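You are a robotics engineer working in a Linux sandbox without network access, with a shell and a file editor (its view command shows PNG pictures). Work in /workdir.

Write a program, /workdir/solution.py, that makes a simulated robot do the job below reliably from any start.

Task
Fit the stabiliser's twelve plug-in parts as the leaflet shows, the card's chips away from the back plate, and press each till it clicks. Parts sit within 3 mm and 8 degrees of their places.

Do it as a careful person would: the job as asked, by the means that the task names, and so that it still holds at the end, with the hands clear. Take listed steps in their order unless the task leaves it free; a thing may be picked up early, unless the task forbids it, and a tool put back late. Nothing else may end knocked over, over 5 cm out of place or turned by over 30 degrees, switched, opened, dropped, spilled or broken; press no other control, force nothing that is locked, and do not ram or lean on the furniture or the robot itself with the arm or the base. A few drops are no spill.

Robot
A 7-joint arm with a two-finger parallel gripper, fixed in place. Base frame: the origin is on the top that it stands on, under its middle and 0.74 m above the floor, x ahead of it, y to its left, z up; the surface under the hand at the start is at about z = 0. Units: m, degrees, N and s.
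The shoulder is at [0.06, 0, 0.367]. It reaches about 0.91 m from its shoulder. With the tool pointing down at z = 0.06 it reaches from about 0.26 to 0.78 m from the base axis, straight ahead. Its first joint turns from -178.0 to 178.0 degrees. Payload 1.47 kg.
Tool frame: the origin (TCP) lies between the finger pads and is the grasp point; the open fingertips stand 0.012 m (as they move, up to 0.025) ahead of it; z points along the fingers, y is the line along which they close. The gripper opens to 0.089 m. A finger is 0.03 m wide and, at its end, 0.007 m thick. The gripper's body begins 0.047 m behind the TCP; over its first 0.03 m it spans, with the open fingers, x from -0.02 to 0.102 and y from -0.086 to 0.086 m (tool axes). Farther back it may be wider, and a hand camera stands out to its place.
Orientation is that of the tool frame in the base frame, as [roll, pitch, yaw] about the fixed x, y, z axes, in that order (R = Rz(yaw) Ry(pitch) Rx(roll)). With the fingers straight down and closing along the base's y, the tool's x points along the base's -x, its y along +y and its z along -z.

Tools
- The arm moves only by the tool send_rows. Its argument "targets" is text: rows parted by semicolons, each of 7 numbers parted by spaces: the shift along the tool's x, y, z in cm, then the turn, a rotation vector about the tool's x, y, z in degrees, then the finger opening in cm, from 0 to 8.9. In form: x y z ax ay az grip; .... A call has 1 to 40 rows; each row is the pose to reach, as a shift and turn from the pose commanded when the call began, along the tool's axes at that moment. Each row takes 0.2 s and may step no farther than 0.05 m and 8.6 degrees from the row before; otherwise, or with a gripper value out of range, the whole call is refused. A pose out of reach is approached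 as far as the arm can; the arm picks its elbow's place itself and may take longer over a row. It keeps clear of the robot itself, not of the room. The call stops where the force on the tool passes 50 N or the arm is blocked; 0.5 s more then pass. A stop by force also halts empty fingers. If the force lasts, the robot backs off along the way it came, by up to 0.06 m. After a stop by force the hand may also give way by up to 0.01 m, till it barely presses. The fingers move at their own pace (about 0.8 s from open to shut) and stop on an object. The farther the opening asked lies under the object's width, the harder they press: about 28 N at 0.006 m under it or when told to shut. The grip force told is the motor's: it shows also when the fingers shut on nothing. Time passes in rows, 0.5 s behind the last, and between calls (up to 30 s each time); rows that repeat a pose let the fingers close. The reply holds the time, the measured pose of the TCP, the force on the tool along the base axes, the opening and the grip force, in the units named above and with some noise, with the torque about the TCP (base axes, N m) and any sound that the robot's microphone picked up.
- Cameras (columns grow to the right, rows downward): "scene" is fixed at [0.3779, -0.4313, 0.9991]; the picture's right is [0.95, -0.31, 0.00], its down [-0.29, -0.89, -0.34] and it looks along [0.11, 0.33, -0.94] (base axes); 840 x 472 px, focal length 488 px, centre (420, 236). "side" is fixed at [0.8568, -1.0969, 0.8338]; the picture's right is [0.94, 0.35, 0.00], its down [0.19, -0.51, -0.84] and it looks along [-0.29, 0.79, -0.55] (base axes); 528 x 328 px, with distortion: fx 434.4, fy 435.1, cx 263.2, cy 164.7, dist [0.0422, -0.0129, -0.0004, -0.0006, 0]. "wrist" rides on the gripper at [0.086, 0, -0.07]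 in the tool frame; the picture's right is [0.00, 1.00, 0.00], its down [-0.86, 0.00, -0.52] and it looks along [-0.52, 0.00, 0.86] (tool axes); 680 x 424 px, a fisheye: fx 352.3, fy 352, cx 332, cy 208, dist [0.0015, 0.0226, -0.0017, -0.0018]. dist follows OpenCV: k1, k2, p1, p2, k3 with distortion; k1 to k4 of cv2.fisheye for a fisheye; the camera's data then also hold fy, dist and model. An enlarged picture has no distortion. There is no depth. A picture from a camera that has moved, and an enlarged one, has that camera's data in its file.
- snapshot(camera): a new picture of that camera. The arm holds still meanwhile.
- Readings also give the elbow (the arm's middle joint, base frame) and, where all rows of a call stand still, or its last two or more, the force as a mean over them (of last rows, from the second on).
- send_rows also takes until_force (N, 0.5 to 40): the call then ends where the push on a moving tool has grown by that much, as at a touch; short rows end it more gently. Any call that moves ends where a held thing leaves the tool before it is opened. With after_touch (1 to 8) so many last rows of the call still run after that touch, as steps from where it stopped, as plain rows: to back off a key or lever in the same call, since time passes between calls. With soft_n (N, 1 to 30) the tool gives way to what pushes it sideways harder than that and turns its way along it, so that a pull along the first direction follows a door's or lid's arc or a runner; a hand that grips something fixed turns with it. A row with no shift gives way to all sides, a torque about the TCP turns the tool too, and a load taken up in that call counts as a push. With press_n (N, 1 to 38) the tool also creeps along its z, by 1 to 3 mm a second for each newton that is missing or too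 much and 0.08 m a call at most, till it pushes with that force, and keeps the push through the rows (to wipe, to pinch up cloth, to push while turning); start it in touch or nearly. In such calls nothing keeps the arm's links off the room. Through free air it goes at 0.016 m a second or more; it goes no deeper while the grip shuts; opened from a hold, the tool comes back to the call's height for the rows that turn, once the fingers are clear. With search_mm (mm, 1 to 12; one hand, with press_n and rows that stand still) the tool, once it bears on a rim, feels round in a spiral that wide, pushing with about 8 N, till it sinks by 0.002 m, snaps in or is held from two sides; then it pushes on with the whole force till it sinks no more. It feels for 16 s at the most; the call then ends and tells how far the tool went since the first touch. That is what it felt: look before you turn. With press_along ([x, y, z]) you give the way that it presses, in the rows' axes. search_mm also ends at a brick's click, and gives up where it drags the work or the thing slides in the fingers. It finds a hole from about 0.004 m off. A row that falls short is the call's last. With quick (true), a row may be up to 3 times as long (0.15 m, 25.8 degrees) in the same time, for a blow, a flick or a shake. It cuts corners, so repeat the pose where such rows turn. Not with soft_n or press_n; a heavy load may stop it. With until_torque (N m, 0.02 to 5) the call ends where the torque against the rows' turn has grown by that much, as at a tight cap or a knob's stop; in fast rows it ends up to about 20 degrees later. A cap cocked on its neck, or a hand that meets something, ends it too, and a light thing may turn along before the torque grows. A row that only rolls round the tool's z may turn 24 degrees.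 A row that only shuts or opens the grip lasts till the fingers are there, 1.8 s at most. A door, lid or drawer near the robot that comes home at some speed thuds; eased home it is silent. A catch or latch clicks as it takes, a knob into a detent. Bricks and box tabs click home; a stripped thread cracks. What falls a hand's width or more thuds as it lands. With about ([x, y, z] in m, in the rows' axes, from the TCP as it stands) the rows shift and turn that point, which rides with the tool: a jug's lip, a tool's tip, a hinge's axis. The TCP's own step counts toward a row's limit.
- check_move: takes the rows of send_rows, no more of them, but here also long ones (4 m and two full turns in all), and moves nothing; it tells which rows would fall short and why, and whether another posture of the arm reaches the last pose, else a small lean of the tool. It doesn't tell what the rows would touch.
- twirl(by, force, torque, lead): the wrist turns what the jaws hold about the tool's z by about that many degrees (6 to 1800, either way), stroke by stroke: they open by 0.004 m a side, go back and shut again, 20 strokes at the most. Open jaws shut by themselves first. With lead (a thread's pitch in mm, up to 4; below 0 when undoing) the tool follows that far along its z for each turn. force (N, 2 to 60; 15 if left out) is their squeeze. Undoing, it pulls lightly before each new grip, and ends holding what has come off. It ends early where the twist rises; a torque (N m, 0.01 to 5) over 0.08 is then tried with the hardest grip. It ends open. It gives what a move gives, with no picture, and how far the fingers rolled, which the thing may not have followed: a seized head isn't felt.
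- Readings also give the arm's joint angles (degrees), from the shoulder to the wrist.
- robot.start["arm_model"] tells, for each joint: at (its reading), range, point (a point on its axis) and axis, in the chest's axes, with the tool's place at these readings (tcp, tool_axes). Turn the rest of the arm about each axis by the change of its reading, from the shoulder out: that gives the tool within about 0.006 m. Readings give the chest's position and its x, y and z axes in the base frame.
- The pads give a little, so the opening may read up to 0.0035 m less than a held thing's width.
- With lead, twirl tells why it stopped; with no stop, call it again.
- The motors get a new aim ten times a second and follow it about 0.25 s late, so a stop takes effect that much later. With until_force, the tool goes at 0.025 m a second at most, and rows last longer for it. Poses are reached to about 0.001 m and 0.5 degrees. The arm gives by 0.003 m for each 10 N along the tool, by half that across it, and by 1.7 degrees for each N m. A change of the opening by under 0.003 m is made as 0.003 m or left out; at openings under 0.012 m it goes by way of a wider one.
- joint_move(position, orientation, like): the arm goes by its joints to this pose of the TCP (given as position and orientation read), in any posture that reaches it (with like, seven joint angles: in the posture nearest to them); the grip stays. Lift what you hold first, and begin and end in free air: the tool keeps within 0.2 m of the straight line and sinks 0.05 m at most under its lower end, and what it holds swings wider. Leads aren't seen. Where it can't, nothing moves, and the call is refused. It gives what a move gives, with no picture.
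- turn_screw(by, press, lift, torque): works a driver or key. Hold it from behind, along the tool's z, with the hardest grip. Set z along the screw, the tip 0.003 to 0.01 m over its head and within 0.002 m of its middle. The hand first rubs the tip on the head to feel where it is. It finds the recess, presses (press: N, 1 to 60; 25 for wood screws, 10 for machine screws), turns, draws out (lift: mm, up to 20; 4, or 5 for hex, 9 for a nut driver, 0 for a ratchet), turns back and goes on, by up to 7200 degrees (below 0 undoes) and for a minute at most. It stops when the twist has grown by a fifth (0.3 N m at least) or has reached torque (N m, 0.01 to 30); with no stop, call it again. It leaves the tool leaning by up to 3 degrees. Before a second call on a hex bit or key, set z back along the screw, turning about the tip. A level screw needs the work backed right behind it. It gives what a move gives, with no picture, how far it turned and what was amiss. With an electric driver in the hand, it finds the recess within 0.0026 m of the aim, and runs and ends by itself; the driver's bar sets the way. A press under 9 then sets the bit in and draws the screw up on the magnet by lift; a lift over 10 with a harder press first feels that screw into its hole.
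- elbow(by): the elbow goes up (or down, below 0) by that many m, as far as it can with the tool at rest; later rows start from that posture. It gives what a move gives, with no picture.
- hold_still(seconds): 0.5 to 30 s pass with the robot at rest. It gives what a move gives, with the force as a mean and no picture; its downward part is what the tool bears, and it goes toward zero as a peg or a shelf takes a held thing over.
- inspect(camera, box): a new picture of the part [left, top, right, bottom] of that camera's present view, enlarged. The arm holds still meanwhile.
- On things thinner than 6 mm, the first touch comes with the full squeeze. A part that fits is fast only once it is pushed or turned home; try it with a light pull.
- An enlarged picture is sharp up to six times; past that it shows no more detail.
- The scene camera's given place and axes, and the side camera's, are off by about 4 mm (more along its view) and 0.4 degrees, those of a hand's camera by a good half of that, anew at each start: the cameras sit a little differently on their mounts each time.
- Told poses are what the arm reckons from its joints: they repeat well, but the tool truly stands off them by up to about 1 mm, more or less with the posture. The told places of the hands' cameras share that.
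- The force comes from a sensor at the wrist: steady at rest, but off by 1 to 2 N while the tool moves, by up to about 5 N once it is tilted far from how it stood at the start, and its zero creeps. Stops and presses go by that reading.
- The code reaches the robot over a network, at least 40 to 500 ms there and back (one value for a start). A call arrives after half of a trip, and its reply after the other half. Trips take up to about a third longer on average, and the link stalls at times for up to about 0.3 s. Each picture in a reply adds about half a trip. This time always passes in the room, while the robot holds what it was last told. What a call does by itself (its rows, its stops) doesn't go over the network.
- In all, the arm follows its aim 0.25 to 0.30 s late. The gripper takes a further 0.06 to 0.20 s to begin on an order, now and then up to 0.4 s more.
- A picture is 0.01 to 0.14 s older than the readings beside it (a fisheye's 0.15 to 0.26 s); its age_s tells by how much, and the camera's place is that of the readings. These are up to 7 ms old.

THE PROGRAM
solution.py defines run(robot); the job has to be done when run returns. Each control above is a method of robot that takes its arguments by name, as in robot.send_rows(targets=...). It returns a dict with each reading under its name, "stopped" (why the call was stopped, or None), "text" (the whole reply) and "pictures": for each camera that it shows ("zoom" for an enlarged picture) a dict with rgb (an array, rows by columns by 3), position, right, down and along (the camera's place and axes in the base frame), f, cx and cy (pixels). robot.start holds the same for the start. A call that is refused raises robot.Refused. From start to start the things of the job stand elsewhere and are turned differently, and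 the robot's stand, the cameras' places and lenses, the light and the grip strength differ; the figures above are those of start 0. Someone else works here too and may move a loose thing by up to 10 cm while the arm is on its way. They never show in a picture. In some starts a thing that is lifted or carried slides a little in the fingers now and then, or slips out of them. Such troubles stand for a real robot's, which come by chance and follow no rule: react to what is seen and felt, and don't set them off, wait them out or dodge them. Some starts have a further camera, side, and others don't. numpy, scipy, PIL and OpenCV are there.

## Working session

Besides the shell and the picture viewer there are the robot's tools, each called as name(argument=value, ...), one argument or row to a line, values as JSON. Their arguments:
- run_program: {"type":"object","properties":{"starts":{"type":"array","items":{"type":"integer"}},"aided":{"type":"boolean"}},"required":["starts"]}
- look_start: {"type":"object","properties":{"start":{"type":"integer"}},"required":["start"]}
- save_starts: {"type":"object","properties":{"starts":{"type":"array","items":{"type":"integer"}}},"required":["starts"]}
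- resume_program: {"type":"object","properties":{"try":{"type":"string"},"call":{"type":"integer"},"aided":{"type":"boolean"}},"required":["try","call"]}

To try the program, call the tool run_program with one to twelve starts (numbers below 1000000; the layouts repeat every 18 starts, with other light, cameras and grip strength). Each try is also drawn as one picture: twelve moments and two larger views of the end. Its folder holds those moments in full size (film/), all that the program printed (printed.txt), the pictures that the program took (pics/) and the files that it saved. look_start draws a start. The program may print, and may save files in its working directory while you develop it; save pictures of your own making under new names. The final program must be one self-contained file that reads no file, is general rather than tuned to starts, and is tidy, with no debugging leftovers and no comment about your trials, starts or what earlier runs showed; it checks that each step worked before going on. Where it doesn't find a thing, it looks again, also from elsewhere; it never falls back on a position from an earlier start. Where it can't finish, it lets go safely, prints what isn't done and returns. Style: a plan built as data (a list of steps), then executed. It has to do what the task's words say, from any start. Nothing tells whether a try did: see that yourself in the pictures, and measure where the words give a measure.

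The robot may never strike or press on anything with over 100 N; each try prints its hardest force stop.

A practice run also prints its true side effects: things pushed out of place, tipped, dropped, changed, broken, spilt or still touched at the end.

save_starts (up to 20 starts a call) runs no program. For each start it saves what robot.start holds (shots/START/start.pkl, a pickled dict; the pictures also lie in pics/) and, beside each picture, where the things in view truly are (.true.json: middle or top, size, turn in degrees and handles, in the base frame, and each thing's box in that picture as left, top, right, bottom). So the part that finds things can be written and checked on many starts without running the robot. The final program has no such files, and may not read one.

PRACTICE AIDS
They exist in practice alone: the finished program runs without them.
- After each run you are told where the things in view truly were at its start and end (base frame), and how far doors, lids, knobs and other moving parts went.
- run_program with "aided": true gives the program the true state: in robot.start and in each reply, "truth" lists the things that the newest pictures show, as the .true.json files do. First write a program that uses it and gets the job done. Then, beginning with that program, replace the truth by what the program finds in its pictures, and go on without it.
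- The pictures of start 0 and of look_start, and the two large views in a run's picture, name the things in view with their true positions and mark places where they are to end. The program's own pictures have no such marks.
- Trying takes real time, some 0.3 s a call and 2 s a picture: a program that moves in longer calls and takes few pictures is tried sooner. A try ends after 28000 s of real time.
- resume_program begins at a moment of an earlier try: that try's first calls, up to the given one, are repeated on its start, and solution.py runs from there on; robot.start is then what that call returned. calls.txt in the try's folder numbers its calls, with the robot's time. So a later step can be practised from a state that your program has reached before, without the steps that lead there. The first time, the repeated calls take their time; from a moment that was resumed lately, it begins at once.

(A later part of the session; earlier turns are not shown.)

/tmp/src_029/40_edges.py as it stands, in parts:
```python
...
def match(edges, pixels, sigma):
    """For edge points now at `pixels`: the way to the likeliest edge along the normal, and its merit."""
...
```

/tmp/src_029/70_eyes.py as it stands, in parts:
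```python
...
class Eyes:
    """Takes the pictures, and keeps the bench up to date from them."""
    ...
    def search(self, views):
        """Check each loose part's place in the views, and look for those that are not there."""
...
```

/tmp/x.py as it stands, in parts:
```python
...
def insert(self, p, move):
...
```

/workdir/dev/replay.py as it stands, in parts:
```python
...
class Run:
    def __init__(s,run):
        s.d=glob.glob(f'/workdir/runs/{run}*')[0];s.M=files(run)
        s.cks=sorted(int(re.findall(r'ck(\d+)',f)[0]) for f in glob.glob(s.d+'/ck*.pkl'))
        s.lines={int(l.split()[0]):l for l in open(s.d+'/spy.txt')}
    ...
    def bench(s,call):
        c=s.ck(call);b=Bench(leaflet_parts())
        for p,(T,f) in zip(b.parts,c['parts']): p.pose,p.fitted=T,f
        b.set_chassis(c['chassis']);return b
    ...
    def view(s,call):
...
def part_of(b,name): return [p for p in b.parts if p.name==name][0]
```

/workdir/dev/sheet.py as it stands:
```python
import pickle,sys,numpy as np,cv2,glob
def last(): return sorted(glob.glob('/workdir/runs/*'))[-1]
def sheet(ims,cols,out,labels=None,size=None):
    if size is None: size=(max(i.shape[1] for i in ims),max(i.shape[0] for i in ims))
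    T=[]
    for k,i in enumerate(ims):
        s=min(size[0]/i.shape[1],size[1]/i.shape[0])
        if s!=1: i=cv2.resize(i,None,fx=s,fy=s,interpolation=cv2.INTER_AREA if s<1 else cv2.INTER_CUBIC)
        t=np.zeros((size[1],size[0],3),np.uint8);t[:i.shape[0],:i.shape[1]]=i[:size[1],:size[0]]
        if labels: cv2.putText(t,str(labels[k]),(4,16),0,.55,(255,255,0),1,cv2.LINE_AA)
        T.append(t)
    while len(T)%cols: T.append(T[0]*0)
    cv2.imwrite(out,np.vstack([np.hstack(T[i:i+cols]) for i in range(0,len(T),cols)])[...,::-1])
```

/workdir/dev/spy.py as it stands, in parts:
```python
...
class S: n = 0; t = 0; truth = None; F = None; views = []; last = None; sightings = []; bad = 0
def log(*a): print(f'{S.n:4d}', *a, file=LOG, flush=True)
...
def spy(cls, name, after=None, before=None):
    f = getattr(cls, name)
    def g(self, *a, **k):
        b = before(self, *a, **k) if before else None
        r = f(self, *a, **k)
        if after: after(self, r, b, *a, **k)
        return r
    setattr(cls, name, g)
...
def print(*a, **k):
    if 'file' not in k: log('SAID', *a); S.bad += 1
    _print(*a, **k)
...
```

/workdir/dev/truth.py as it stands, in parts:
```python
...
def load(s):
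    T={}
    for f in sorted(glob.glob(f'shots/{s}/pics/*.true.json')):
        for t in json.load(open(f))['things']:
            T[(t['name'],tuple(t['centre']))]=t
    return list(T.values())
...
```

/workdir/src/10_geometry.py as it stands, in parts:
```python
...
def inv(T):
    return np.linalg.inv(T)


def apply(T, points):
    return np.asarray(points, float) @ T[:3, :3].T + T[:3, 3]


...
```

run_program(
  starts=[0,1,2,3,5,7,9,10],
  aided=true,
)

```text
start 0: the program ran to its end; ended at 829 s after 445 calls; force stops 0; side effects: none; picture: runs/037_start0/film.png
truly, at the start (base frame, m): blue relay middle [0.442, 0.187, 0.022], turned 33.0 degrees; orange relay middle [0.343, -0.02, 0.022], turned 61.0 degrees; black relay middle [0.486, 0.152, 0.022], turned 28.0 degrees; cartridge fuse middle [0.385, 0.025, 0.023], turned -45.0 degrees; cartridge fuse middle [0.336, 0.074, 0.023], turned -45.0 degrees; fuse cover middle [0.318, -0.09, 0.023], turned 93.0 degrees; control card middle [0.712, -0.179, 0.034], turned -45.0 degrees; green link block middle [0.645, -0.004, 0.018], turned -33.0 degrees; grey link block middle [0.683, -0.289, 0.018], turned -125.0 degrees; pilot lamp middle [0.565, -0.273, 0.019], turned -105.0 degrees; heat sink middle [0.511, -0.232, 0.016], turned 57.0 degrees; trimmer cap middle [0.771, -0.23, 0.019], turned 14.0 degrees; stabiliser chassis middle [0.539, -0.083, 0.036], turned -45.0 degrees; stabiliser leaflet middle [0.721, 0.099, 0.133], turned -45.0 degrees; stabiliser job board middle [0.53, -0.092, 0.011], turned -45.0 degrees
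truly, at the end (base frame, m): blue relay middle [0.482, -0.021, 0.045], turned 135.0 degrees; orange relay middle [0.514, -0.054, 0.046], turned -45.0 degrees; black relay middle [0.548, -0.087, 0.045], turned 135.0 degrees; cartridge fuse middle [0.455, -0.066, 0.036], turned 135.0 degrees; cartridge fuse middle [0.356, -0.098, 0.016], turned 115.0 degrees; fuse cover middle [0.315, -0.092, 0.022], turned 94.0 degrees; control card middle [0.712, -0.179, 0.034], turned -45.0 degrees; green link block middle [0.645, -0.004, 0.018], turned -33.0 degrees; grey link block middle [0.683, -0.289, 0.018], turned -125.0 degrees; pilot lamp middle [0.566, -0.277, 0.019], turned -82.0 degrees; heat sink middle [0.511, -0.232, 0.016], turned 57.0 degrees; trimmer cap middle [0.771, -0.23, 0.019], turned 14.0 degrees; stabiliser chassis middle [0.539, -0.083, 0.036], turned -45.0 degrees; stabiliser job board middle [0.53, -0.092, 0.011], turned -45.0 degrees; stabiliser leaflet middle [0.721, 0.099, 0.133], turned -45.0 degrees
orange relay: drop
black relay: the fingers met something on their way down
front fuse: drop
front fuse: the fingers cannot get at it
front fuse: the fingers cannot get at it
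front fuse: the fingers cannot get at it
front fuse: the fingers cannot get at it
front fuse: the fingers cannot get at it
Could not fit the front fuse: the fingers cannot get at it.
Not done: fit the front fuse; fit the fuse cover; fit the control card; fit the green link block; fit the grey link block; fit the trimmer cap; fit the heat sink; fit the pilot lamp; check the finished board; take the hand clear
86, in call
    if S.bad > LIMIT or time.time() - S.t > 3000: raise RuntimeError('dev limit')
                                                  ^^^^^^^^^^^^^^^^^^^^^^^^^^^^^^^
RuntimeError: dev limit

start 1: the program ran to its end; ended at 2416 s after 1180 calls; force stops 0; side effects: none; picture: runs/037_start1/film.png
truly, at the start (base frame, m): blue relay middle [0.424, 0.12, 0.022], turned 22.0 degrees; orange relay middle [0.425, 0.046, 0.022], turned 20.0 degrees; black relay middle [0.65, -0.081, 0.022], turned 21.0 degrees; cartridge fuse middle [0.385, -0.046, 0.023], turned -45.0 degrees; cartridge fuse middle [0.336, 0.004, 0.023], turned -45.0 degrees; fuse cover middle [0.32, -0.066, 0.023], turned 33.0 degrees; control card middle [0.712, -0.25, 0.034], turned -45.0 degrees; green link block middle [0.75, -0.237, 0.018], turned -166.0 degrees; grey link block middle [0.488, -0.316, 0.018], turned -64.0 degrees; pilot lamp middle [0.675, -0.371, 0.019], turned -144.0 degrees; heat sink middle [0.778, -0.302, 0.016], turned -173.0 degrees; trimmer cap middle [0.725, -0.31, 0.019], turned 69.0 degrees; stabiliser chassis middle [0.539, -0.154, 0.036], turned -45.0 degrees; stabiliser job board middle [0.53, -0.163, 0.011], turned -45.0 degrees; stabiliser leaflet middle [0.721, 0.028, 0.133], turned -45.0 degrees
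truly, at the end (base frame, m): blue relay middle [0.482, -0.091, 0.045], turned 135.0 degrees; orange relay middle [0.515, -0.124, 0.045], turned -45.0 degrees; black relay middle [0.523, -0.19, 0.042], turned -45.0 degrees; cartridge fuse middle [0.413, -0.086, 0.021], turned -34.0 degrees; cartridge fuse middle [0.455, -0.137, 0.036], turned -45.0 degrees; fuse cover middle [0.446, -0.146, 0.035], turned 135.0 degrees; control card middle [0.594, -0.201, 0.046], turned -44.0 degrees; green link block middle [0.485, -0.202, 0.035], turned 135.0 degrees; grey link block middle [0.518, -0.235, 0.035], turned 135.0 degrees; pilot lamp middle [0.507, -0.175, 0.036], turned 123.0 degrees; heat sink middle [0.546, -0.206, 0.036], turned -45.0 degrees; trimmer cap middle [0.559, -0.262, 0.041], turned 13.0 degrees
blue relay: it slipped out of the fingers
orange relay: it slipped out of the fingers
black relay: drop
black relay: it is not to be found
front fuse: drop
front fuse: the fingers did not close on it
front fuse: it no longer lies where it was seen
front fuse: the fingers did not close on it
front fuse: the fingers did not close on it
fuse cover: drop
control card: drop
control card: it slipped out of the fingers
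All twelve parts are fitted.

start 2: the program ran to its end; ended at 1310 s after 785 calls; force stops 0; side effects: none; picture: runs/037_start2/film.png
truly, at the start (base frame, m): blue relay middle [0.302, 0.194, 0.022], turned -152.0 degrees; orange relay middle [0.1, 0.424, 0.022], turned 120.0 degrees; black relay middle [0.213, 0.398, 0.022], turned 171.0 degrees; cartridge fuse middle [0.205, 0.29, 0.023], turned 0.0 degrees; cartridge fuse middle [0.135, 0.29, 0.023], turned 0.0 degrees; fuse cover middle [0.168, 0.232, 0.023], turned 168.0 degrees; control card middle [0.58, 0.376, 0.034], turned 0.0 degrees; green link block middle [0.6, 0.302, 0.018], turned -71.0 degrees; grey link block middle [0.556, 0.164, 0.018], turned -160.0 degrees; pilot lamp middle [0.621, 0.256, 0.019], turned 67.0 degrees; heat sink middle [0.584, 0.197, 0.016], turned -9.0 degrees; trimmer cap middle [0.679, 0.261, 0.019], turned -149.0 degrees; stabiliser chassis middle [0.39, 0.322, 0.036], turned 0.0 degrees; stabiliser leaflet middle [0.39, 0.58, 0.133], turned 0.0 degrees; stabiliser job board middle [0.39, 0.31, 0.011], turned 0.0 degrees
truly, at the end (base frame, m): blue relay middle [0.305, 0.326, 0.045], turned -180.0 degrees; orange relay middle [0.352, 0.327, 0.045], turned 0.0 degrees; black relay middle [0.399, 0.327, 0.045], turned -180.0 degrees; cartridge fuse middle [0.318, 0.275, 0.036], turned 180.0 degrees; cartridge fuse middle [0.319, 0.249, 0.036], turned 0.0 degrees; fuse cover middle [0.318, 0.262, 0.035], turned 90.0 degrees; control card middle [0.462, 0.329, 0.046], turned 0.0 degrees; green link block middle [0.385, 0.25, 0.035], turned -180.0 degrees; grey link block middle [0.432, 0.25, 0.035], turned -180.0 degrees; pilot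 lamp middle [0.382, 0.285, 0.036], turned 119.0 degrees; heat sink middle [0.432, 0.29, 0.036], turned 0.0 degrees; trimmer cap middle [0.48, 0.26, 0.041], turned -10.0 degrees
black relay: it no longer lies where it was seen
rear fuse: drop
fuse cover: drop
grey link block: drop
pilot lamp: drop
All twelve parts are fitted.

start 3: the program ran to its end; ended at 1417 s after 761 calls; force stops 0; side effects: none; picture: runs/037_start3/film.png
truly, at the start (base frame, m): blue relay middle [0.272, 0.199, 0.022], turned 9.0 degrees; orange relay middle [0.215, 0.301, 0.022], turned 78.0 degrees; black relay middle [0.46, 0.408, 0.022], turned 86.0 degrees; cartridge fuse middle [0.255, 0.24, 0.023], turned 0.0 degrees; cartridge fuse middle [0.185, 0.24, 0.023], turned 0.0 degrees; fuse cover middle [0.231, 0.135, 0.023], turned -64.0 degrees; control card middle [0.63, 0.326, 0.034], turned 0.0 degrees; green link block middle [0.592, 0.378, 0.018], turned 58.0 degrees; grey link block middle [0.695, 0.327, 0.018], turned -47.0 degrees; pilot lamp middle [0.64, 0.174, 0.019], turned -126.0 degrees; heat sink middle [0.632, 0.115, 0.016], turned 152.0 degrees; trimmer cap middle [0.665, 0.375, 0.019], turned 114.0 degrees; stabiliser leaflet middle [0.443, 0.531, 0.133], turned 0.0 degrees; stabiliser chassis middle [0.44, 0.272, 0.036], turned 0.0 degrees; stabiliser job board middle [0.44, 0.26, 0.011], turned 0.0 degrees
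truly, at the end (base frame, m): blue relay middle [0.355, 0.276, 0.045], turned 0.0 degrees; orange relay middle [0.402, 0.276, 0.045], turned 0.0 degrees; black relay middle [0.449, 0.276, 0.045], turned -180.0 degrees; cartridge fuse middle [0.369, 0.225, 0.036], turned 180.0 degrees; cartridge fuse middle [0.368, 0.199, 0.037], turned 0.0 degrees; fuse cover middle [0.368, 0.212, 0.035], turned -90.0 degrees; control card middle [0.512, 0.279, 0.046], turned -1.0 degrees; green link block middle [0.435, 0.2, 0.035], turned 180.0 degrees; grey link block middle [0.482, 0.2, 0.035], turned 180.0 degrees; pilot lamp middle [0.432, 0.235, 0.036], turned 28.0 degrees; heat sink middle [0.482, 0.24, 0.036], turned 179.0 degrees; trimmer cap middle [0.53, 0.21, 0.041], turned 53.0 degrees
orange relay: drop
front fuse: drop
control card: drop
trimmer cap: drop
All twelve parts are fitted.

start 5: the program ran to its end; ended at 1769 s after 849 calls; force stops 0; side effects: none; picture: runs/037_start5/film.png
truly, at the start (base frame, m): blue relay middle [0.246, 0.366, 0.022], turned 41.0 degrees; orange relay middle [0.26, 0.301, 0.022], turned 145.0 degrees; black relay middle [0.326, 0.356, 0.022], turned 85.0 degrees; cartridge fuse middle [0.305, 0.24, 0.023], turned 0.0 degrees; cartridge fuse middle [0.235, 0.24, 0.023], turned 0.0 degrees; fuse cover middle [0.275, 0.15, 0.023], turned -93.0 degrees; control card middle [0.68, 0.326, 0.034], turned 0.0 degrees; green link block middle [0.7, 0.377, 0.018], turned -158.0 degrees; grey link block middle [0.508, 0.152, 0.018], turned 72.0 degrees; pilot lamp middle [0.568, 0.125, 0.019], turned 26.0 degrees; heat sink middle [0.617, 0.147, 0.016], turned -163.0 degrees; trimmer cap middle [0.726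, 0.294, 0.019], turned -76.0 degrees; stabiliser leaflet middle [0.49, 0.53, 0.133], turned 0.0 degrees
truly, at the end (base frame, m): blue relay middle [0.405, 0.276, 0.045], turned 180.0 degrees; orange relay middle [0.452, 0.276, 0.045], turned 0.0 degrees; black relay middle [0.499, 0.276, 0.045], turned -180.0 degrees; cartridge fuse middle [0.418, 0.225, 0.036], turned 0.0 degrees; cartridge fuse middle [0.419, 0.199, 0.036], turned 0.0 degrees; fuse cover middle [0.418, 0.212, 0.035], turned 0.0 degrees; control card middle [0.562, 0.279, 0.046], turned 0.0 degrees; green link block middle [0.485, 0.2, 0.035], turned 0.0 degrees; grey link block middle [0.532, 0.2, 0.035], turned -180.0 degrees; pilot lamp middle [0.482, 0.235, 0.036], turned 38.0 degrees; heat sink middle [0.532, 0.24, 0.036], turned -180.0 degrees; trimmer cap middle [0.58, 0.21, 0.041], turned -133.0 degrees
blue relay: drop
front fuse: drop
green link block: it slipped out of the fingers
green link block: it slipped out of the fingers
green link block: drop
pilot lamp: drop
All twelve parts are fitted.

start 7: the program ran to its end; ended at 1833 s after 1011 calls; force stops 0; side effects: none; picture: runs/037_start7/film.png
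truly, at the start (base frame, m): blue relay middle [0.53, 0.408, 0.022], turned -63.0 degrees; orange relay middle [0.725, 0.338, 0.022], turned -164.0 degrees; black relay middle [0.625, 0.309, 0.022], turned -56.0 degrees; cartridge fuse middle [0.59, 0.392, 0.023], turned -135.0 degrees; cartridge fuse middle [0.64, 0.442, 0.023], turned -135.0 degrees; fuse cover middle [0.437, 0.42, 0.023], turned 146.0 degrees; control card middle [0.386, 0.066, 0.034], turned -135.0 degrees; green link block middle [0.385, 0.131, 0.018], turned -60.0 degrees; grey link block middle [0.248, 0.168, 0.018], turned 175.0 degrees; pilot lamp middle [0.295, 0.263, 0.019], turned -56.0 degrees; heat sink middle [0.334, -0.015, 0.016], turned -163.0 degrees; trimmer cap middle [0.233, 0.217, 0.019], turned -119.0 degrees; stabiliser leaflet middle [0.664, 0.057, 0.133], turned -135.0 degrees; stabiliser chassis middle [0.482, 0.239, 0.036], turned -135.0 degrees; stabiliser job board middle [0.474, 0.247, 0.011], turned -135.0 degrees
truly, at the end (base frame, m): blue relay middle [0.546, 0.297, 0.045], turned 45.0 degrees; orange relay middle [0.512, 0.264, 0.045], turned -135.0 degrees; black relay middle [0.479, 0.231, 0.045], turned 45.0 degrees; cartridge fuse middle [0.501, 0.324, 0.036], turned -135.0 degrees; cartridge fuse middle [0.482, 0.342, 0.036], turned -135.0 degrees; fuse cover middle [0.491, 0.333, 0.035], turned -135.0 degrees; control card middle [0.437, 0.184, 0.046], turned -135.0 degrees; green link block middle [0.435, 0.294, 0.035], turned -135.0 degrees; grey link block middle [0.402, 0.261, 0.035], turned -135.0 degrees; pilot lamp middle [0.429, 0.269, 0.031], turned 137.0 degrees; heat sink middle [0.43, 0.233, 0.036], turned -135.0 degrees; trimmer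 cap middle [0.375, 0.22, 0.041], turned -136.0 degrees; stabiliser chassis middle [0.483, 0.24, 0.036], turned -135.0 degrees; stabiliser job board middle [0.474, 0.248, 0.011], turned -135.0 degrees; stabiliser leaflet middle [0.664, 0.057, 0.133], turned -135.0 degrees
orange relay: drop
rear fuse: it slipped out of the fingers
front fuse: the fingers did not close on it
front fuse: it does not click home
front fuse: it does not click home
fuse cover: drop
grey link block: drop
grey link block: it slipped out of the fingers
pilot lamp: drop
pilot lamp: the fingers cannot get at it
pilot lamp: the fingers cannot get at it
pilot lamp: the fingers cannot get at it
pilot lamp: the fingers cannot get at it
pilot lamp: the fingers cannot get at it
Could not fit the pilot lamp: the fingers cannot get at it.
Not done: fit the pilot lamp; check the finished board; take the hand clear
86, in call
    if S.bad > LIMIT or time.time() - S.t > 3000: raise RuntimeError('dev limit')
                                                  ^^^^^^^^^^^^^^^^^^^^^^^^^^^^^^^
RuntimeError: dev limit

start 9: the program ran to its end; ended at 2062 s after 1100 calls; force stops 0; side effects: none; picture: runs/037_start9/film.png
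truly, at the start (base frame, m): blue relay middle [0.272, 0.144, 0.022], turned 166.0 degrees; orange relay middle [0.25, 0.329, 0.022], turned -175.0 degrees; black relay middle [0.311, 0.369, 0.018], turned 90.0 degrees; cartridge fuse middle [0.305, 0.19, 0.023], turned 0.0 degrees; cartridge fuse middle [0.235, 0.19, 0.023], turned 0.0 degrees; fuse cover middle [0.384, 0.08, 0.023], turned 172.0 degrees; control card middle [0.68, 0.276, 0.034], turned 0.0 degrees; green link block middle [0.67, 0.31, 0.018], turned -43.0 degrees; grey link block middle [0.734, 0.339, 0.018], turned -118.0 degrees; pilot lamp middle [0.626, 0.074, 0.019], turned -140.0 degrees; heat sink middle [0.769, 0.285, 0.016], turned -59.0 degrees; trimmer cap middle [0.757, 0.197, 0.019], turned 141.0 degrees
truly, at the end (base frame, m): blue relay middle [0.406, 0.225, 0.046], turned 0.0 degrees; orange relay middle [0.452, 0.226, 0.045], turned -180.0 degrees; black relay middle [0.499, 0.227, 0.049], turned 0.0 degrees; cartridge fuse middle [0.418, 0.149, 0.036], turned 0.0 degrees; cartridge fuse middle [0.418, 0.175, 0.036], turned -180.0 degrees; fuse cover middle [0.418, 0.162, 0.035], turned -180.0 degrees; control card middle [0.562, 0.229, 0.046], turned 0.0 degrees; green link block middle [0.485, 0.15, 0.035], turned 0.0 degrees; grey link block middle [0.532, 0.15, 0.035], turned 0.0 degrees; pilot lamp middle [0.482, 0.185, 0.036], turned -158.0 degrees; heat sink middle [0.526, 0.138, 0.036], turned -180.0 degrees; trimmer cap middle [0.58, 0.16, 0.041], turned 9.0 degrees
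blue relay: drop
orange relay: it no longer lies where it was seen
black relay: drop
black relay: it is not to be found
black relay: the camera cannot get there
grey link block: drop
heat sink: drop
heat sink: the camera cannot get there
heat sink: the camera cannot get there
heat sink: the fingers cannot get at it
All twelve parts are fitted.

start 10: the program ran to its end; ended at 2279 s after 1143 calls; force stops 0; side effects: none; picture: runs/037_start10/film.png
truly, at the start (base frame, m): blue relay middle [0.286, 0.239, 0.022], turned 50.0 degrees; orange relay middle [0.169, 0.448, 0.022], turned 21.0 degrees; black relay middle [0.419, 0.449, 0.022], turned 73.0 degrees; cartridge fuse middle [0.255, 0.29, 0.023], turned 0.0 degrees; cartridge fuse middle [0.185, 0.29, 0.023], turned 0.0 degrees; fuse cover middle [0.262, 0.172, 0.023], turned -173.0 degrees; control card middle [0.63, 0.376, 0.034], turned 0.0 degrees; green link block middle [0.495, 0.444, 0.018], turned 104.0 degrees; grey link block middle [0.67, 0.43, 0.018], turned -171.0 degrees; pilot lamp middle [0.727, 0.242, 0.019], turned -126.0 degrees; heat sink middle [0.59, 0.227, 0.016], turned 167.0 degrees; trimmer cap middle [0.649, 0.232, 0.019], turned -86.0 degrees; stabiliser chassis middle [0.44, 0.322, 0.036], turned 0.0 degrees; stabiliser job board middle [0.44, 0.31, 0.011], turned 0.0 degrees; stabiliser leaflet middle [0.44, 0.58, 0.133], turned 0.0 degrees
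truly, at the end (base frame, m): blue relay middle [0.355, 0.327, 0.045], turned -180.0 degrees; orange relay middle [0.402, 0.326, 0.045], turned 0.0 degrees; black relay middle [0.449, 0.326, 0.045], turned 1.0 degrees; cartridge fuse middle [0.368, 0.249, 0.036], turned 180.0 degrees; cartridge fuse middle [0.305, 0.274, 0.022], turned -179.0 degrees; fuse cover middle [0.368, 0.262, 0.035], turned 0.0 degrees; control card middle [0.512, 0.329, 0.046], turned 0.0 degrees; green link block middle [0.435, 0.25, 0.035], turned -180.0 degrees; grey link block middle [0.482, 0.25, 0.035], turned 180.0 degrees; pilot lamp middle [0.432, 0.285, 0.036], turned 8.0 degrees; heat sink middle [0.482, 0.29, 0.036], turned -1.0 degrees; trimmer cap middle [0.53, 0.26, 0.041], turned 33.0 degrees
rear fuse: drop
rear fuse: the fingers did not close on it
rear fuse: the fingers did not close on it
rear fuse: the fingers did not close on it
front fuse: drop
fuse cover: drop
fuse cover: the fingers met something on their way down
fuse cover: the fingers met something on their way down
fuse cover: it does not click home
fuse cover: the fingers did not close on it
fuse cover: it does not click home
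green link block: it slipped out of the fingers
pilot lamp: drop
All twelve parts are fitted.
```

```bash
cd /workdir && dev/show.sh 037 | grep -v "^[0-9]* [a-z ]*: \(UP[0-9.]* \|LY[0-9.]* \|F \|SE[0-9.]* \|snap\|p\| \)*$" | sed 's/\[0.0[^]]*\]//g; s/ ([0-9]* flip astray)//g; s/ F / /g' | cut -c1-420; cat > dev/slips.py <<'E'
import glob,re,pickle,numpy as np
np.set_printoptions(suppress=True,precision=0)
for d in sorted(glob.glob('/workdir/runs/0[23]*')):
    try: L=open(d+'/spy.txt').read().split('\n'); ck=pickle.load(open(sorted(glob.glob(d+'/ck*.pkl'))[0],'rb'))
    except Exception: continue
    for i,l in enumerate(L):
        if 'left the tool' in l:
            t=lambda l: float(re.search(r' t=([\d.]+)',l).group(1))
            p=np.array(re.search(r' p=\[([^\]]*)\]',l).group(1).split(),float)
            j=i-1
            while not(' w=' in L[j] and float(re.search(r' w=[-\d.]+/([-\d.]+)',L[j]).group(1))<5): j-=1
            print(d.split('/')[-1],l.split()[0],(np.linalg.inv(ck['chassis'])@np.r_[p,1])[:3],'%.1f s after grip'%(t(l)-t(L[j+1])))
E
python3 dev/slips.py
```

```text
== 037_start0
 F survey
104 orange relay: UP6.9 SE0.2 <146 drop> survey LY12.5 UP6.4 F SE0.2 snap
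239 black relay: UP8.6 <254 the fingers met something on their way down> UP9.1 SE0.2 p p p snap p
345 front fuse: SE5.9 <366 drop> survey <384 the fingers cannot get at it> <392 the fingers cannot get at it> survey <410 the fingers cannot get at it> survey <427 the fingers cannot get at it> survey <443 the fingers cannot get at it> <445 the fingers cannot get at it.> !!  446 dev limit
446 end: 627
== 037_start1
 F survey
42 blue relay: UP6.8 F SE0.2  <87 it slipped out of the fingers> survey UP7.1 SE0.2 snap
154 orange relay: UP7.0 SE0.2  <197 it slipped out of the fingers> survey SE0.4 snap p
242 black relay: UP12.7 SE0.2 <296 drop> survey (312 study no) survey (326 study no) sweep; missing ['black relay'] survey (369 study no) sweep; missing ['black relay'] <396 it is not to be found> survey (414 study no) survey (431 study no) sweep; missing ['black relay'] survey (479 study no)
482 rear fuse: SE6.3 p p p tip snap p p p
521 front fuse: SE5.0 <542 drop> survey SE4.7 <577 the fingers did not close on it> (592 study no) survey SE4.9 <619 it no longer lies where it was seen> (633 study no) survey SE5.3 <666 the fingers did not close on it> (682 study no) survey SE5.3 <716 the fingers did not close on it>
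719 fuse cover: SE1.6 <740 drop> survey (753 swing off) SE0.9 snap p
792 control card: SE1.3 <811 drop> survey LY12.6  <839 it slipped out of the fingers> survey LY13.5 F SE9.8 (894 in hand [ 1.9 -0.   2.9] truth-est [-0.3 -0.4  0.2]) snap p
1033 heat sink: LY17.0 UP6.4 F SE1.2 snap p
1116 pilot lamp: UP8.7 SE10.0 snap <1182 All twelve parts are fitted.>
1182 end: 1310
== 037_start10
 F survey
252 rear fuse: SE5.2 <270 drop> survey SE4.4 <304 the fingers did not close on it> SE4.6 <327 the fingers did not close on it> survey (347 study no) survey SE4.6 <381 the fingers did not close on it> survey (406 study no) survey (423 study no) survey (441 study no)
444 front fuse: SE4.8 <463 drop> survey SE5.3 p p p tip snap p
511 fuse cover: SE1.7 <530 drop> survey SE0.8 <560 the fingers met something on their way down> SE0.9 <577 the fingers met something on their way down> survey (591 swing off) SE2.4 (618 in hand [-0.1 -0.2 -0.1] truth-est [-0.4 -0.3  2.5]) p p p tip p p p <636 it does not click home> SE0.4 <654 the fingers did not close on it> tip p p p <679 it does not click home> SE0.5 snap p
738 green link block: LY16.1 UP8.6 SE0.2  <800 it slipped out of the fingers> survey SE0.2 snap
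1021 pilot lamp: LY13.3 UP8.2 F SE1.0 <1087 drop> survey SE3.2 snap p <1144 All twelve parts are fitted.>
1144 end: 1255
== 037_start2
 survey
41 blue relay: (43 swing off) UP6.5 SE0.2 p snap p
152 black relay: UP8.9 <162 it no longer lies where it was seen> (170 study no) survey UP11.6 SE0.2 snap
234 rear fuse: SE5.1 <252 drop> survey SE5.1 p p p tip snap p
332 fuse cover: SE2.5 <352 drop> survey (367 swing off) SE0.7 snap p
482 grey link block: UP12.2 SE0.1 <530 drop> survey SE0.1 snap p
665 pilot lamp: UP8.5 F SE1.0 <709 drop> survey UP11.9 SE1.0 snap p <785 All twelve parts are fitted.>
785 end: 816
== 037_start3
 survey
41 blue relay: (43 swing off) UP6.4 (59 swing no) SE0.2 snap
100 orange relay: LY11.7 UP6.4 F SE0.2 <166 drop> survey SE0.5 snap
300 front fuse: SE7.1 <321 drop> survey SE6.2 snap
364 fuse cover: SE2.8 (374 swing no) snap p
397 control card: SE1.3 <414 drop> survey LY12.0 SE10.8 snap
592 trimmer cap: SE1.6 <611 drop> survey SE2.8 snap p
703 pilot lamp: UP10.4 SE1.0 snap p <761 All twelve parts are fitted.>
761 end: 840
== 037_start5
 F survey
44 blue relay: UP6.5 F SE0.2 <89 drop> survey SE0.2 snap
180 black relay: UP7.2 SE0.2 snap
269 front fuse: SE6.0 <286 drop> survey SE6.1 F p p p tip snap p
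399 green link block: LY15.6 UP8.9  <440 it slipped out of the fingers> survey UP9.0  <467 it slipped out of the fingers> survey UP9.0 survey SE0.2 <528 drop> survey LY20.2 UP7.5 F SE0.2 snap
711 heat sink: UP11.7 SE0.8 (753 in hand [-0.2 -0.1  3.9] truth-est [-0.5  1.   0.9]) snap
763 pilot lamp: UP8.3 SE1.0 <805 drop> survey SE1.0 snap p <849 All twelve parts are fitted.>
849 end: 976
== 037_start7
 F survey
100 orange relay: LY12.3 UP6.5 SE0.2 <168 drop> survey UP8.1 SE0.2 snap
283 rear fuse: SE4.6  <301 it slipped out of the fingers> survey SE4.8 p p p tip p snap p
350 front fuse: SE10.3 <367 the fingers did not close on it> (376 study no) survey SE7.9 p p p tip p p p <424 it does not click home> tip p p p <440 it does not click home> survey tip p snap p
467 fuse cover: SE0.4 <484 drop> survey LY12.1 UP6.7 SE0.4 snap p
605 green link block: UP14.6 (613 swing no) SE0.2 p snap p
659 grey link block: UP9.5 SE0.1 <702 drop> survey UP8.8 SE0.1  <751 it slipped out of the fingers> survey SE0.1 (779 in hand [0.1 0.2 2.1] truth-est [ 0.2 -1.  -0.2]) snap p
819 heat sink: (822 swing off) UP11.5 (845 refused) (846 swing no) SE0.8 snap p
885 pilot lamp: UP8.7 SE1.0 <926 drop> survey <942 the fingers cannot get at it> <953 the fingers cannot get at it> survey <971 the fingers cannot get at it> survey <990 the fingers cannot get at it> survey <1009 the fingers cannot get at it> <1011 the fingers cannot get at it.> !! 1012 dev limit
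1012 end: 1108
== 037_start9
 F survey
44 blue relay: UP6.3 SE0.2 <90 drop> survey SE1.7 p p snap p
135 orange relay: LY11.5 <145 it no longer lies where it was seen> (153 study no) survey UP8.9 SE0.2 snap
221 black relay: LY12.2 UP6.3 F SE0.2 <289 drop> survey (317 study no) survey (331 study no) sweep; missing ['black relay'] survey (388 study no) sweep; missing ['black relay'] <419 it is not to be found> survey (449 study no) survey (478 study no) sweep <505 the camera cannot get there>
508 rear fuse: SE7.3 snap p
701 grey link block: LY15.7 UP8.6 SE0.1 <765 drop> survey SE0.1 snap
836 heat sink: UP12.1 F SE0.6 <881 drop> survey (906 study no) survey (929 study no) sweep <959 the camera cannot get there> <961 the camera cannot get there> survey (986 study no) survey (1006 study no) survey <1029 the fingers cannot get at it>
1032 pilot lamp: UP9.9 SE1.0 snap p <1102 All twelve parts are fitted.>
1102 end: 1288
023_start19 441 [   1. -248.   72.] 6.8 s after grip
023_start19 753 [ -10. -295.   47.] 6.0 s after grip
024_start33 258 [ 22. -85.  83.] 5.9 s after grip
024_start33 448 [  26. -242.   75.] 7.2 s after grip
024_start33 696 [ -20. -242.  215.] 3.7 s after grip
026_start52 124 [ -90. -123.  163.] 0.0 s after grip
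026_start52 184 [   3. -137.   80.] 7.0 s after grip
026_start52 551 [  25. -221.   48.] 4.5 s after grip
026_start52 662 [ 140. -141.  201.] 4.2 s after grip
028_start21 261 [-66. -49.  65.] 24.4 s after grip
029_start23 85 [  -0. -250.   80.] 3.0 s after grip
029_start28 83 [  23. -172.   80.] 3.7 s after grip
029_start28 643 [  39. -251.   59.] 8.0 s after grip
029_start44 339 [121.  26. 109.] 4.2 s after grip
030_start44 374 [165.   3.  49.] 1.0 s after grip
031_start44 364 [116.  24. 109.] 4.5 s after grip
035_start60 447 [  -2. -288.   49.] 5.2 s after grip
035_start60 530 [298.  90.  62.] 1.6 s after grip
036_start115 188 [   3. -288.   81.] 9.0 s after grip
036_start118 81 [  41. -249.   81.] 0.0 s after grip
036_start118 205 [  73. -368.   56.] 3.6 s after grip
037_start1 87 [-58. -36.  90.] 10.6 s after grip
037_start1 197 [  -3. -111.   79.] 8.0 s after grip
037_start1 839 [-188.  -27.   66.] 10.9 s after grip
037_start10 800 [  29. -169.   77.] 5.2 s after grip
037_start5 440 [  28. -246.   49.] 6.4 s after grip
037_start5 467 [ -43. -266.   51.] 4.6 s after grip
037_start7 301 [-92. -45. 103.] 7.9 s after grip
037_start7 751 [  41. -289.   77.] 2.9 s after grip
```

```bash
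cd /workdir && g() { awk -v a=$2 -v b=$3 '$1>=a && $1<=b' runs/$1/log.txt | grep -v "flip\|real" | cut -c1-200; }; g 037_start9 289 331; echo; g 037_start1 296 370; echo; g 037_start9 881 1030; cat dev/lib.py | head -30
```

```text
 289 SAID black relay: drop
 301  survey; missing []
 317  study False ['0.57/0.41/0.04', '0.42/0.26/0.01', '0.38/0.29/0.01', '0.27/0.35/-0.04'] at [ 82.4 154.9  15. ] up [ 3 -7  6] truth-est [ -73.2 -148.9   34.2]
 325  survey; missing []
 331  study False ['0.27/0.26/-0.31', '0.29/0.29/-0.31'] at [106.3 148.8  19.2] up [ 0  0 10] truth-est [ -97.  -142.9   30. ]

 296 SAID black relay: drop
 306  survey; missing []
 312  study False ['0.33/0.50/-0.34', '0.39/0.53/-0.32'] at [ 13.6 -27.7  42.1] up [ 0  0 10] truth-est [-5.6 -6.7 -0.2]
 320  survey; missing []
 326  study False ['0.34/0.51/-0.34', '0.38/0.55/-0.47'] at [ 13.7 -27.6  42.1] up [ 0  0 10] truth-est [-5.7 -6.7 -0.1]
 353  sweep; missing ['black relay']
 362  survey; missing []
 369  study False ['0.34/0.38/0.79', '0.32/0.35/0.80', '0.32/0.36/0.78', '0.34/0.39/0.88', '0.33/0.37/0.93', '0.35/0.59/-0.52', '0.85/1.00/0.24', '0.53/0.68/-0.34'] at [ 13.5 -45.9  42.1] up [ 0  0 10

 881 SAID heat sink: drop
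 892  survey; missing []
 906  study False ['0.48/0.74/0.16', '0.37/0.78/0.02', '0.31/0.59/-0.08', '0.36/0.62/-0.16'] at [-300.1  116.9   25. ] up [-10   0   0] truth-est [ 336.4 -200.3   10.8]
 915  survey; missing []
 929  study False ['0.51/0.74/0.18', '0.38/0.72/0.02', '0.30/0.58/-0.06', '0.34/0.56/-0.13'] at [-299.2  116.8   25. ] up [-10   0   0] truth-est [ 335.5 -200.3   10.8]
 959  sweep; missing []
 959 SAID heat sink: the camera cannot get there
 961 SAID heat sink: the camera cannot get there
 972  survey; missing []
 986  study False ['0.50/0.74/0.18', '0.37/0.76/0.04', '0.32/0.57/-0.04', '0.25/0.57/-0.55'] at [-299.3  116.5   25. ] up [-10   0   0] truth-est [ 335.5 -200.    10.8]
 995  survey; missing []
1006  study False ['0.46/0.74/0.15', '0.39/0.77/0.03', '0.27/0.55/-0.57'] at [-303.2  117.3   25. ] up [-10   0   0] truth-est [ 339.5 -200.8   10.8]
1015  survey; missing []
1029  study True ['0.48/0.73/0.18', '0.36/0.71/0.04', '0.32/0.59/-0.08', '0.80/0.72/0.15'] at [-298.5  119.2    5.2] up [ 0 10 -1] truth-est [ 334.8 -202.6   30.7]
1029 SAID heat sink: the fingers cannot get at it
1030 GAVE UP
import glob,pickle,sys,time,json,os
sys.path.insert(0,'/workdir/dev')
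for _f in sorted(glob.glob('/workdir/src/*.py')): exec(compile(open(_f).read(),_f,'exec'))
from sheet import sheet,last
np.set_printoptions(suppress=True,precision=2,linewidth=170)
def start(s): return pickle.load(open(f'/workdir/shots/{s}/start.pkl','rb'))
def views(run):
    d=glob.glob(f'/workdir/runs/{run:03d}_*')[0] if isinstance(run,int) else run
    out=[]
    for v in pickle.load(open(d+'/views.pkl','rb')):
        V=View(cv2.imdecode(v['rgb'],1),v['pose'],v['f'],v['centre'],v['tool'],[] if v['tool'] is None else [(b,v['tool']) for b in fingers(*[round(v['opening'])]*2)]);V.name=v['name'];V.info=v;out.append(V)
    return out
```

```bash
cd /workdir/dev && cat sheet.py pics.py | head -40; cat > /tmp/v1.py <<'E'
import sys; sys.path.insert(0,'/workdir/dev')
from replay import *
ims=[];tags=[]
for run,calls in (('037_start9',(296,298,299,890,891)),('037_start1',(303,304,309,312,369))):
    R=Run(run)
    for c in calls:
        c=min([k for k in R.M if k>=c]);v=R.view(c);ims.append(np.clip(v.rgb,0,255).astype('u1'));tags.append(f'{run[4:]} {c}')
sheet(ims,4,'/workdir/dev/out.png',tags,(420,400))
E
python3 /tmp/v1.py
```

```text
import pickle,sys,numpy as np,cv2,glob
def last(): return sorted(glob.glob('/workdir/runs/*'))[-1]
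def sheet(ims,cols,out,labels=None,size=None):
    if size is None: size=(max(i.shape[1] for i in ims),max(i.shape[0] for i in ims))
    T=[]
    for k,i in enumerate(ims):
        s=min(size[0]/i.shape[1],size[1]/i.shape[0])
        if s!=1: i=cv2.resize(i,None,fx=s,fy=s,interpolation=cv2.INTER_AREA if s<1 else cv2.INTER_CUBIC)
        t=np.zeros((size[1],size[0],3),np.uint8);t[:i.shape[0],:i.shape[1]]=i[:size[1],:size[0]]
        if labels: cv2.putText(t,str(labels[k]),(4,16),0,.55,(255,255,0),1,cv2.LINE_AA)
        T.append(t)
    while len(T)%cols: T.append(T[0]*0)
    cv2.imwrite(out,np.vstack([np.hstack(T[i:i+cols]) for i in range(0,len(T),cols)])[...,::-1])
"""pics.py RUN call call ... : sheet of the pictures taken at those calls"""
import sys,glob,cv2,re
sys.path.insert(0,'/workdir/dev')
from sheet import sheet
def files(run):
    d=glob.glob(f'/workdir/runs/{run}*')[0]
    calls=[int(l.split()[0]) for l in open(d+'/spy.txt') if ' inspect ' in l]
    F=sorted(glob.glob(d+'/pics/*_zoom.png'),key=lambda f:int(re.findall(r'(\d+)_zoom',f)[0]))
    return dict(zip(calls,F[len(F)-len(calls):] if len(F)>len(calls) else F))
if __name__=='__main__':
    M=files(sys.argv[1]);C=[int(c) for c in sys.argv[2:]]
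    if len(C)==2 and C[1]<0: C=[c for c in M if C[0]<=c<=-C[1]]
    sheet([cv2.imread(M[c])[...,::-1] for c in C],min(len(C),4),'/workdir/dev/out.png',C,(380,340))
```

View /workdir/dev/out.png

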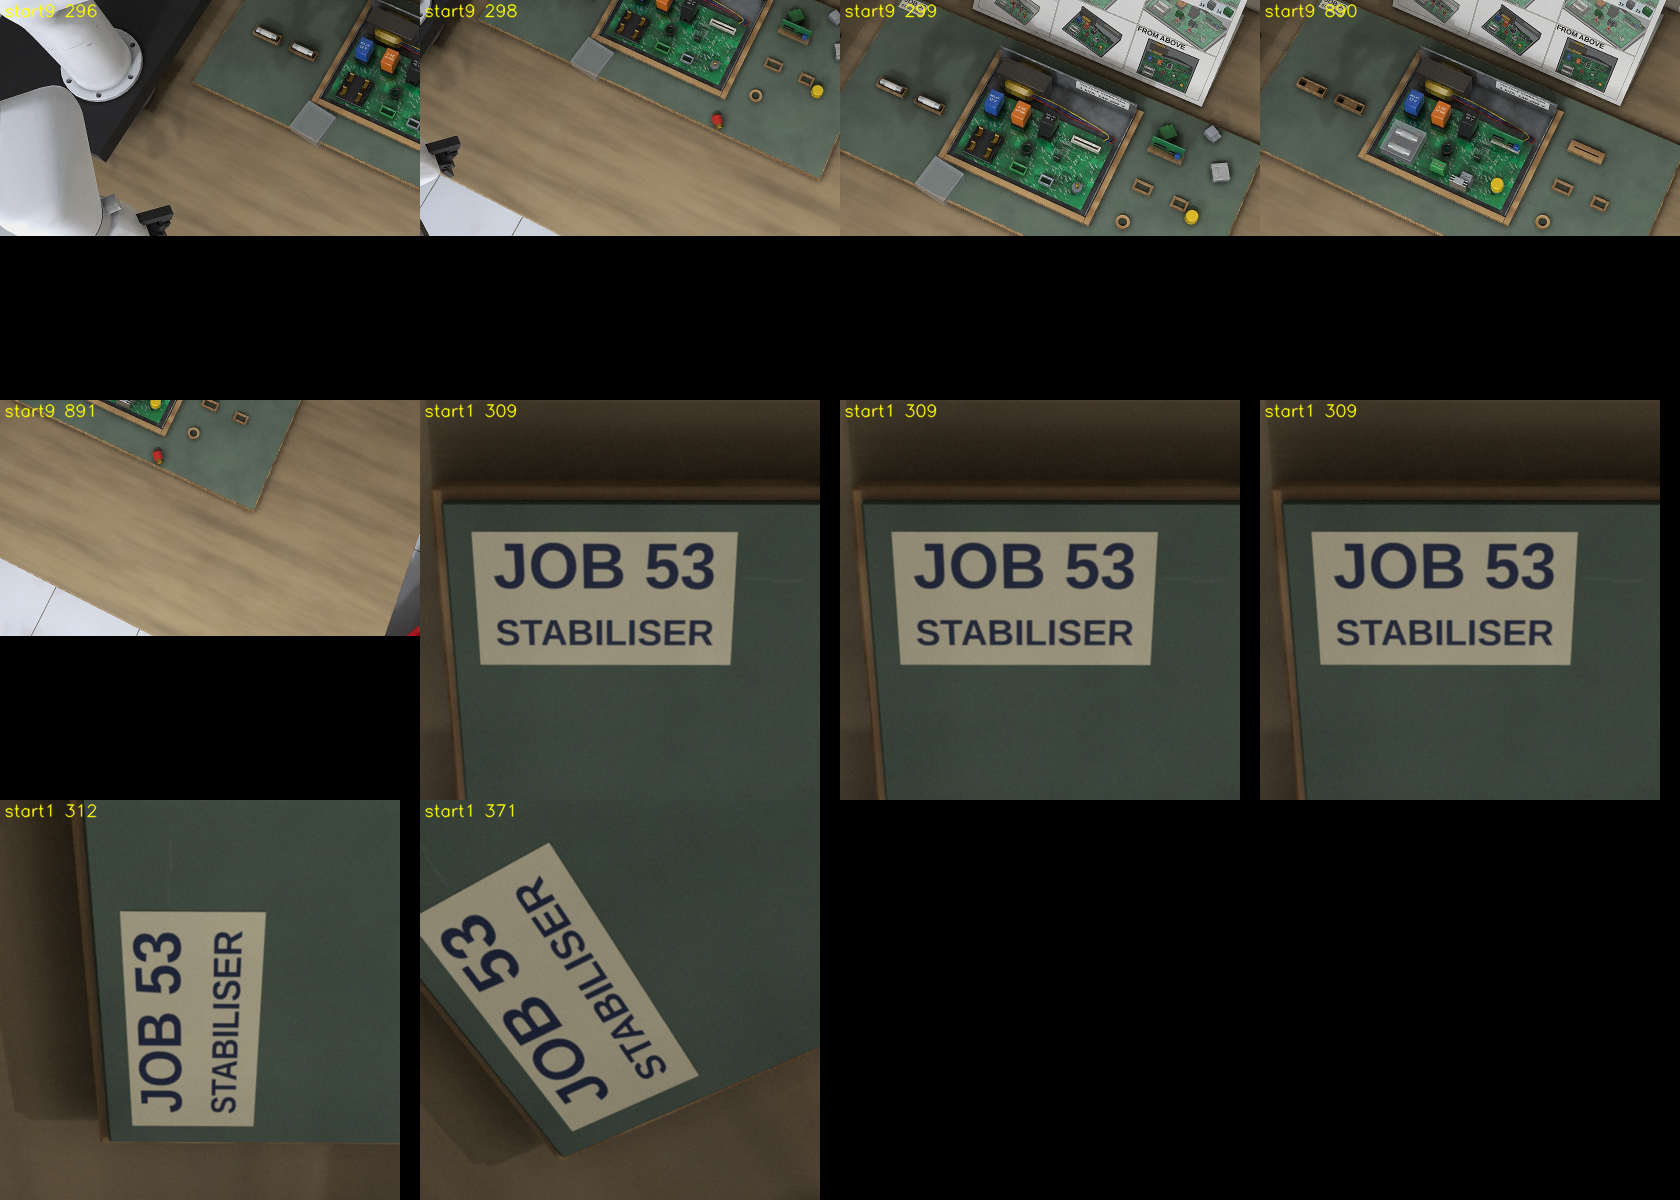

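```bash
cd /workdir/dev && sed -i "s|d=glob.glob(f'/workdir/runs/{run}\*')\[0\]|d=sorted(glob.glob(f'/workdir/runs/{run}*'))[0]|" pics.py && sed -i "s|s.d=glob.glob(f'/workdir/runs/{run}\*')\[0\]|s.d=sorted(glob.glob(f'/workdir/runs/{run}*'))[0]|" replay.py && cat > s1.py <<'E'
"""s1.py RUN... : replay the first survey after each drop or slip; compare with where the part truly was"""
from replay import *
np.set_printoptions(suppress=True,precision=0,linewidth=200)
def cases(runs):
  for d in sorted(x for r in runs for x in glob.glob(f'/workdir/runs/{r}')):
    run=os.path.basename(d);R=Run(run);L=open(d+'/log.txt').read().split('\n')
    for i,l in enumerate(L):
        m=re.match(r' *(\d+) SAID (.*): (drop|it slipped)',l)
        if not m: continue
        c0,name=int(m.group(1)),m.group(2)
        c1=next(int(x.split()[0]) for x in L[i:] if ' survey' in x)
        st=next(x for x in L[i:] if ' study ' in x)
        g=[np.array(x.split(),float) for x in re.findall(r'\[([-\d. ]*)\]',st)]
        b=R.bench(c1);p=part_of(b,name);p.pose=None
        truth=apply(b.chassis,g[0])+(g[2] if len(g)>2 else 0)
        k=c0
        while ' p=[' not in R.lines[k]: k-=1
        tcp=np.array(re.search(r' p=\[([^\]]*)\]',R.lines[k]).group(1).split(),float)
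        V=[R.view(c) for c in R.M if c0<c<=c1 and 'scene' in R.lines[c]][-6:]
        yield run,c0,b,p,V,truth,tcp,R,'True' in st
if __name__=='__main__':
  for run,c0,b,p,V,truth,tcp,R,ok in cases(sys.argv[1:]):
    e=Eyes(None,b);t=time.time();S=[]
    _id=identify
    def identify2(*a):
        s=_id(*a);S.append(s);return s
    Eyes.search.__globals__['identify']=identify2
    p.last_seen=tcp
    e.search(V);Eyes.search.__globals__['identify']=_id
    err=np.linalg.norm((p.place-truth)[:2]) if p.pose is not None else -1
    print(run[4:],c0,p.name,apply(inv(b.chassis),truth),'flew %.0f'%np.linalg.norm((truth-tcp)[:2]),'ERR %.0f'%err,' '.join('%.0f:%.2f/%.2f/%.2f'%(np.linalg.norm((apply(s.pose,p.body.middle)-truth)[:2]),s.outline,s.merit,s.cover) for s in S) if not 0<=err<8 else '',flush=True)
E
timeout 570 python3 -u s1.py '037*' '036*' '035*'
```

```text
start60 447 green link block [  72. -287.   10.] flew 74 ERR 1 
start60 530 grey link block [280.  93.  18.] flew 18 ERR 1 
start115 188 black relay [  12. -218.   10.] flew 70 ERR 1 
start118 81 blue relay [  42. -252.   19.] flew 3 ERR 1 
start118 205 orange relay [  42. -292.   11.] flew 82 ERR 1 
start0 146 orange relay [-25. -56.  38.] flew 45 ERR 7 
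start0 366 front fuse [-119. -140.   16.] flew 69 ERR 1 
start1 87 blue relay [ -44. -115.   26.] flew 80 ERR 4 
start1 197 orange relay [  -2. -113.   30.] flew 3 ERR 0 
start1 296 black relay [ 14. -36.  42.] flew 7 ERR 9 9:0.79/0.98/0.24 274:0.45/0.25/0.07 96:0.27/0.09/-0.07 110:0.24/0.35/-0.03 98:0.27/0.37/-0.03 41:0.68/0.85/-0.34
start1 542 front fuse [-132.  -52.   23.] flew 2 ERR 238 144:0.69/0.86/0.26 12:0.29/0.09/-0.18 247:0.41/0.25/0.09 160:0.27/0.10/-0.09 242:0.25/0.35/-0.02 151:0.63/0.89/-0.29 4:0.65/0.79/0.70 243:0.26/0.49/0.34 238:0.86/1.42/0.32 250:0.41/0.75/0.40 358:0.73/1.04/0.40 55:0.52/1.01/-0.89 124:0.47/1.00/-0.95 65:0.34/1.07/-0.52
start1 740 fuse cover [-109.  -70.   41.] flew 9 ERR 13 13:0.77/0.60/0.51 262:0.45/0.18/0.40 393:0.51/0.26/0.38 304:0.66/0.44/0.39 253:0.61/0.39/0.40 38:0.50/0.73/-0.33
start1 811 control card [161.  -6.  14.] flew 50 ERR 0 
start1 839 control card [-186.  -39.   22.] flew 12 ERR 3 
start10 270 rear fuse [-185.  -32.   23.] flew 84 ERR 190 287:0.33/0.54/0.40 189:0.67/1.25/0.27 261:0.46/0.75/0.40 190:0.83/1.40/0.30 426:0.60/0.68/0.40 1:0.89/1.61/-0.07 68:0.52/1.12/-0.97 121:0.68/1.11/-0.14
start10 463 front fuse [-135.  -81.   22.] flew 28 ERR 1 
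start10 530 fuse cover [-106.  -81.   40.] flew 6 ERR 4 
start10 800 green link block [  35. -197.   12.] flew 29 ERR 2 
start10 1087 pilot lamp [ -4. -56.  36.] flew 0 ERR 1 
start2 252 rear fuse [-128.  -43.   24.] flew 14 ERR 3 
start2 352 fuse cover [-125.  -59.   36.] flew 26 ERR 9 9:0.77/0.56/0.78 395:0.52/0.27/0.40 255:0.33/0.18/0.30 305:0.62/0.47/0.37 250:0.35/0.16/0.38 53:0.50/0.77/-0.45
start2 530 grey link block [  64. -131.   23.] flew 1 ERR 1 
start2 709 pilot lamp [  46. -134.   19.] flew 66 ERR 1 
start3 166 orange relay [-22. -55.  42.] flew 4 ERR 1 
start3 321 front fuse [-148. -224.    5.] flew 166 ERR 1 
start3 414 control card [203. -10.  17.] flew 84 ERR 2 
start3 611 trimmer cap [146.   1.  19.] flew 72 ERR 1 
start5 89 blue relay [-82.  -3.  52.] flew 0 ERR 5 
start5 286 front fuse [-124.  -63.   25.] flew 10 ERR 4 
start5 440 green link block [ -29. -260.    7.] flew 59 ERR 3 
start5 467 green link block [-123. -279.    7.] flew 81 ERR 2 
start5 528 green link block [  -9. -117.   23.] flew 25 ERR 2 
start5 805 pilot lamp [  -7. -101.   31.] flew 1 ERR 4 
start7 168 orange relay [-34. -57.  37.] flew 42 ERR 2 
start7 301 rear fuse [-134.  -43.   22.] flew 42 ERR 1 
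start7 484 fuse cover [ -71. -101.   36.] flew 17 ERR 17 17:0.78/0.85/0.75 385:0.59/0.33/0.39 303:0.70/0.48/0.37 311:0.61/0.41/0.37 314:0.29/0.43/-0.25 41:0.47/0.75/-0.43
start7 702 grey link block [  45. -122.   18.] flew 16 ERR 1 
start7 751 grey link block [  37. -292.   12.] flew 5 ERR 1 
start7 926 pilot lamp [ 16. -58.  31.] flew 23 ERR 1 
start9 90 blue relay [-66. -23.  40.] flew 15 ERR 4 
start9 289 black relay [ 9.  6. 49.] flew 10 ERR 176 16:0.37/0.17/-0.01 238:0.58/0.40/0.05 176:0.51/0.51/0.06 96:0.22/0.04/-0.03 67:0.31/0.40/0.02 2:0.76/1.02/-0.11
start9 765 grey link block [  32. -126.   23.] flew 1 ERR 1 
start9 881 heat sink [ 37. -83.  36.] flew 4 ERR 384 136:0.28/0.36/0.07 103:0.36/0.16/-0.01 142:0.42/0.19/0.24 243:0.68/0.83/0.06 150:0.37/0.16/-0.15 91:0.78/1.04/-0.12 384:0.67/1.15/0.18 2:0.83/0.92/0.36 383:0.68/1.15/0.16 298:0.71/0.64/0.40 299:0.70/0.66/0.40 51:0.35/1.09/-0.94
```

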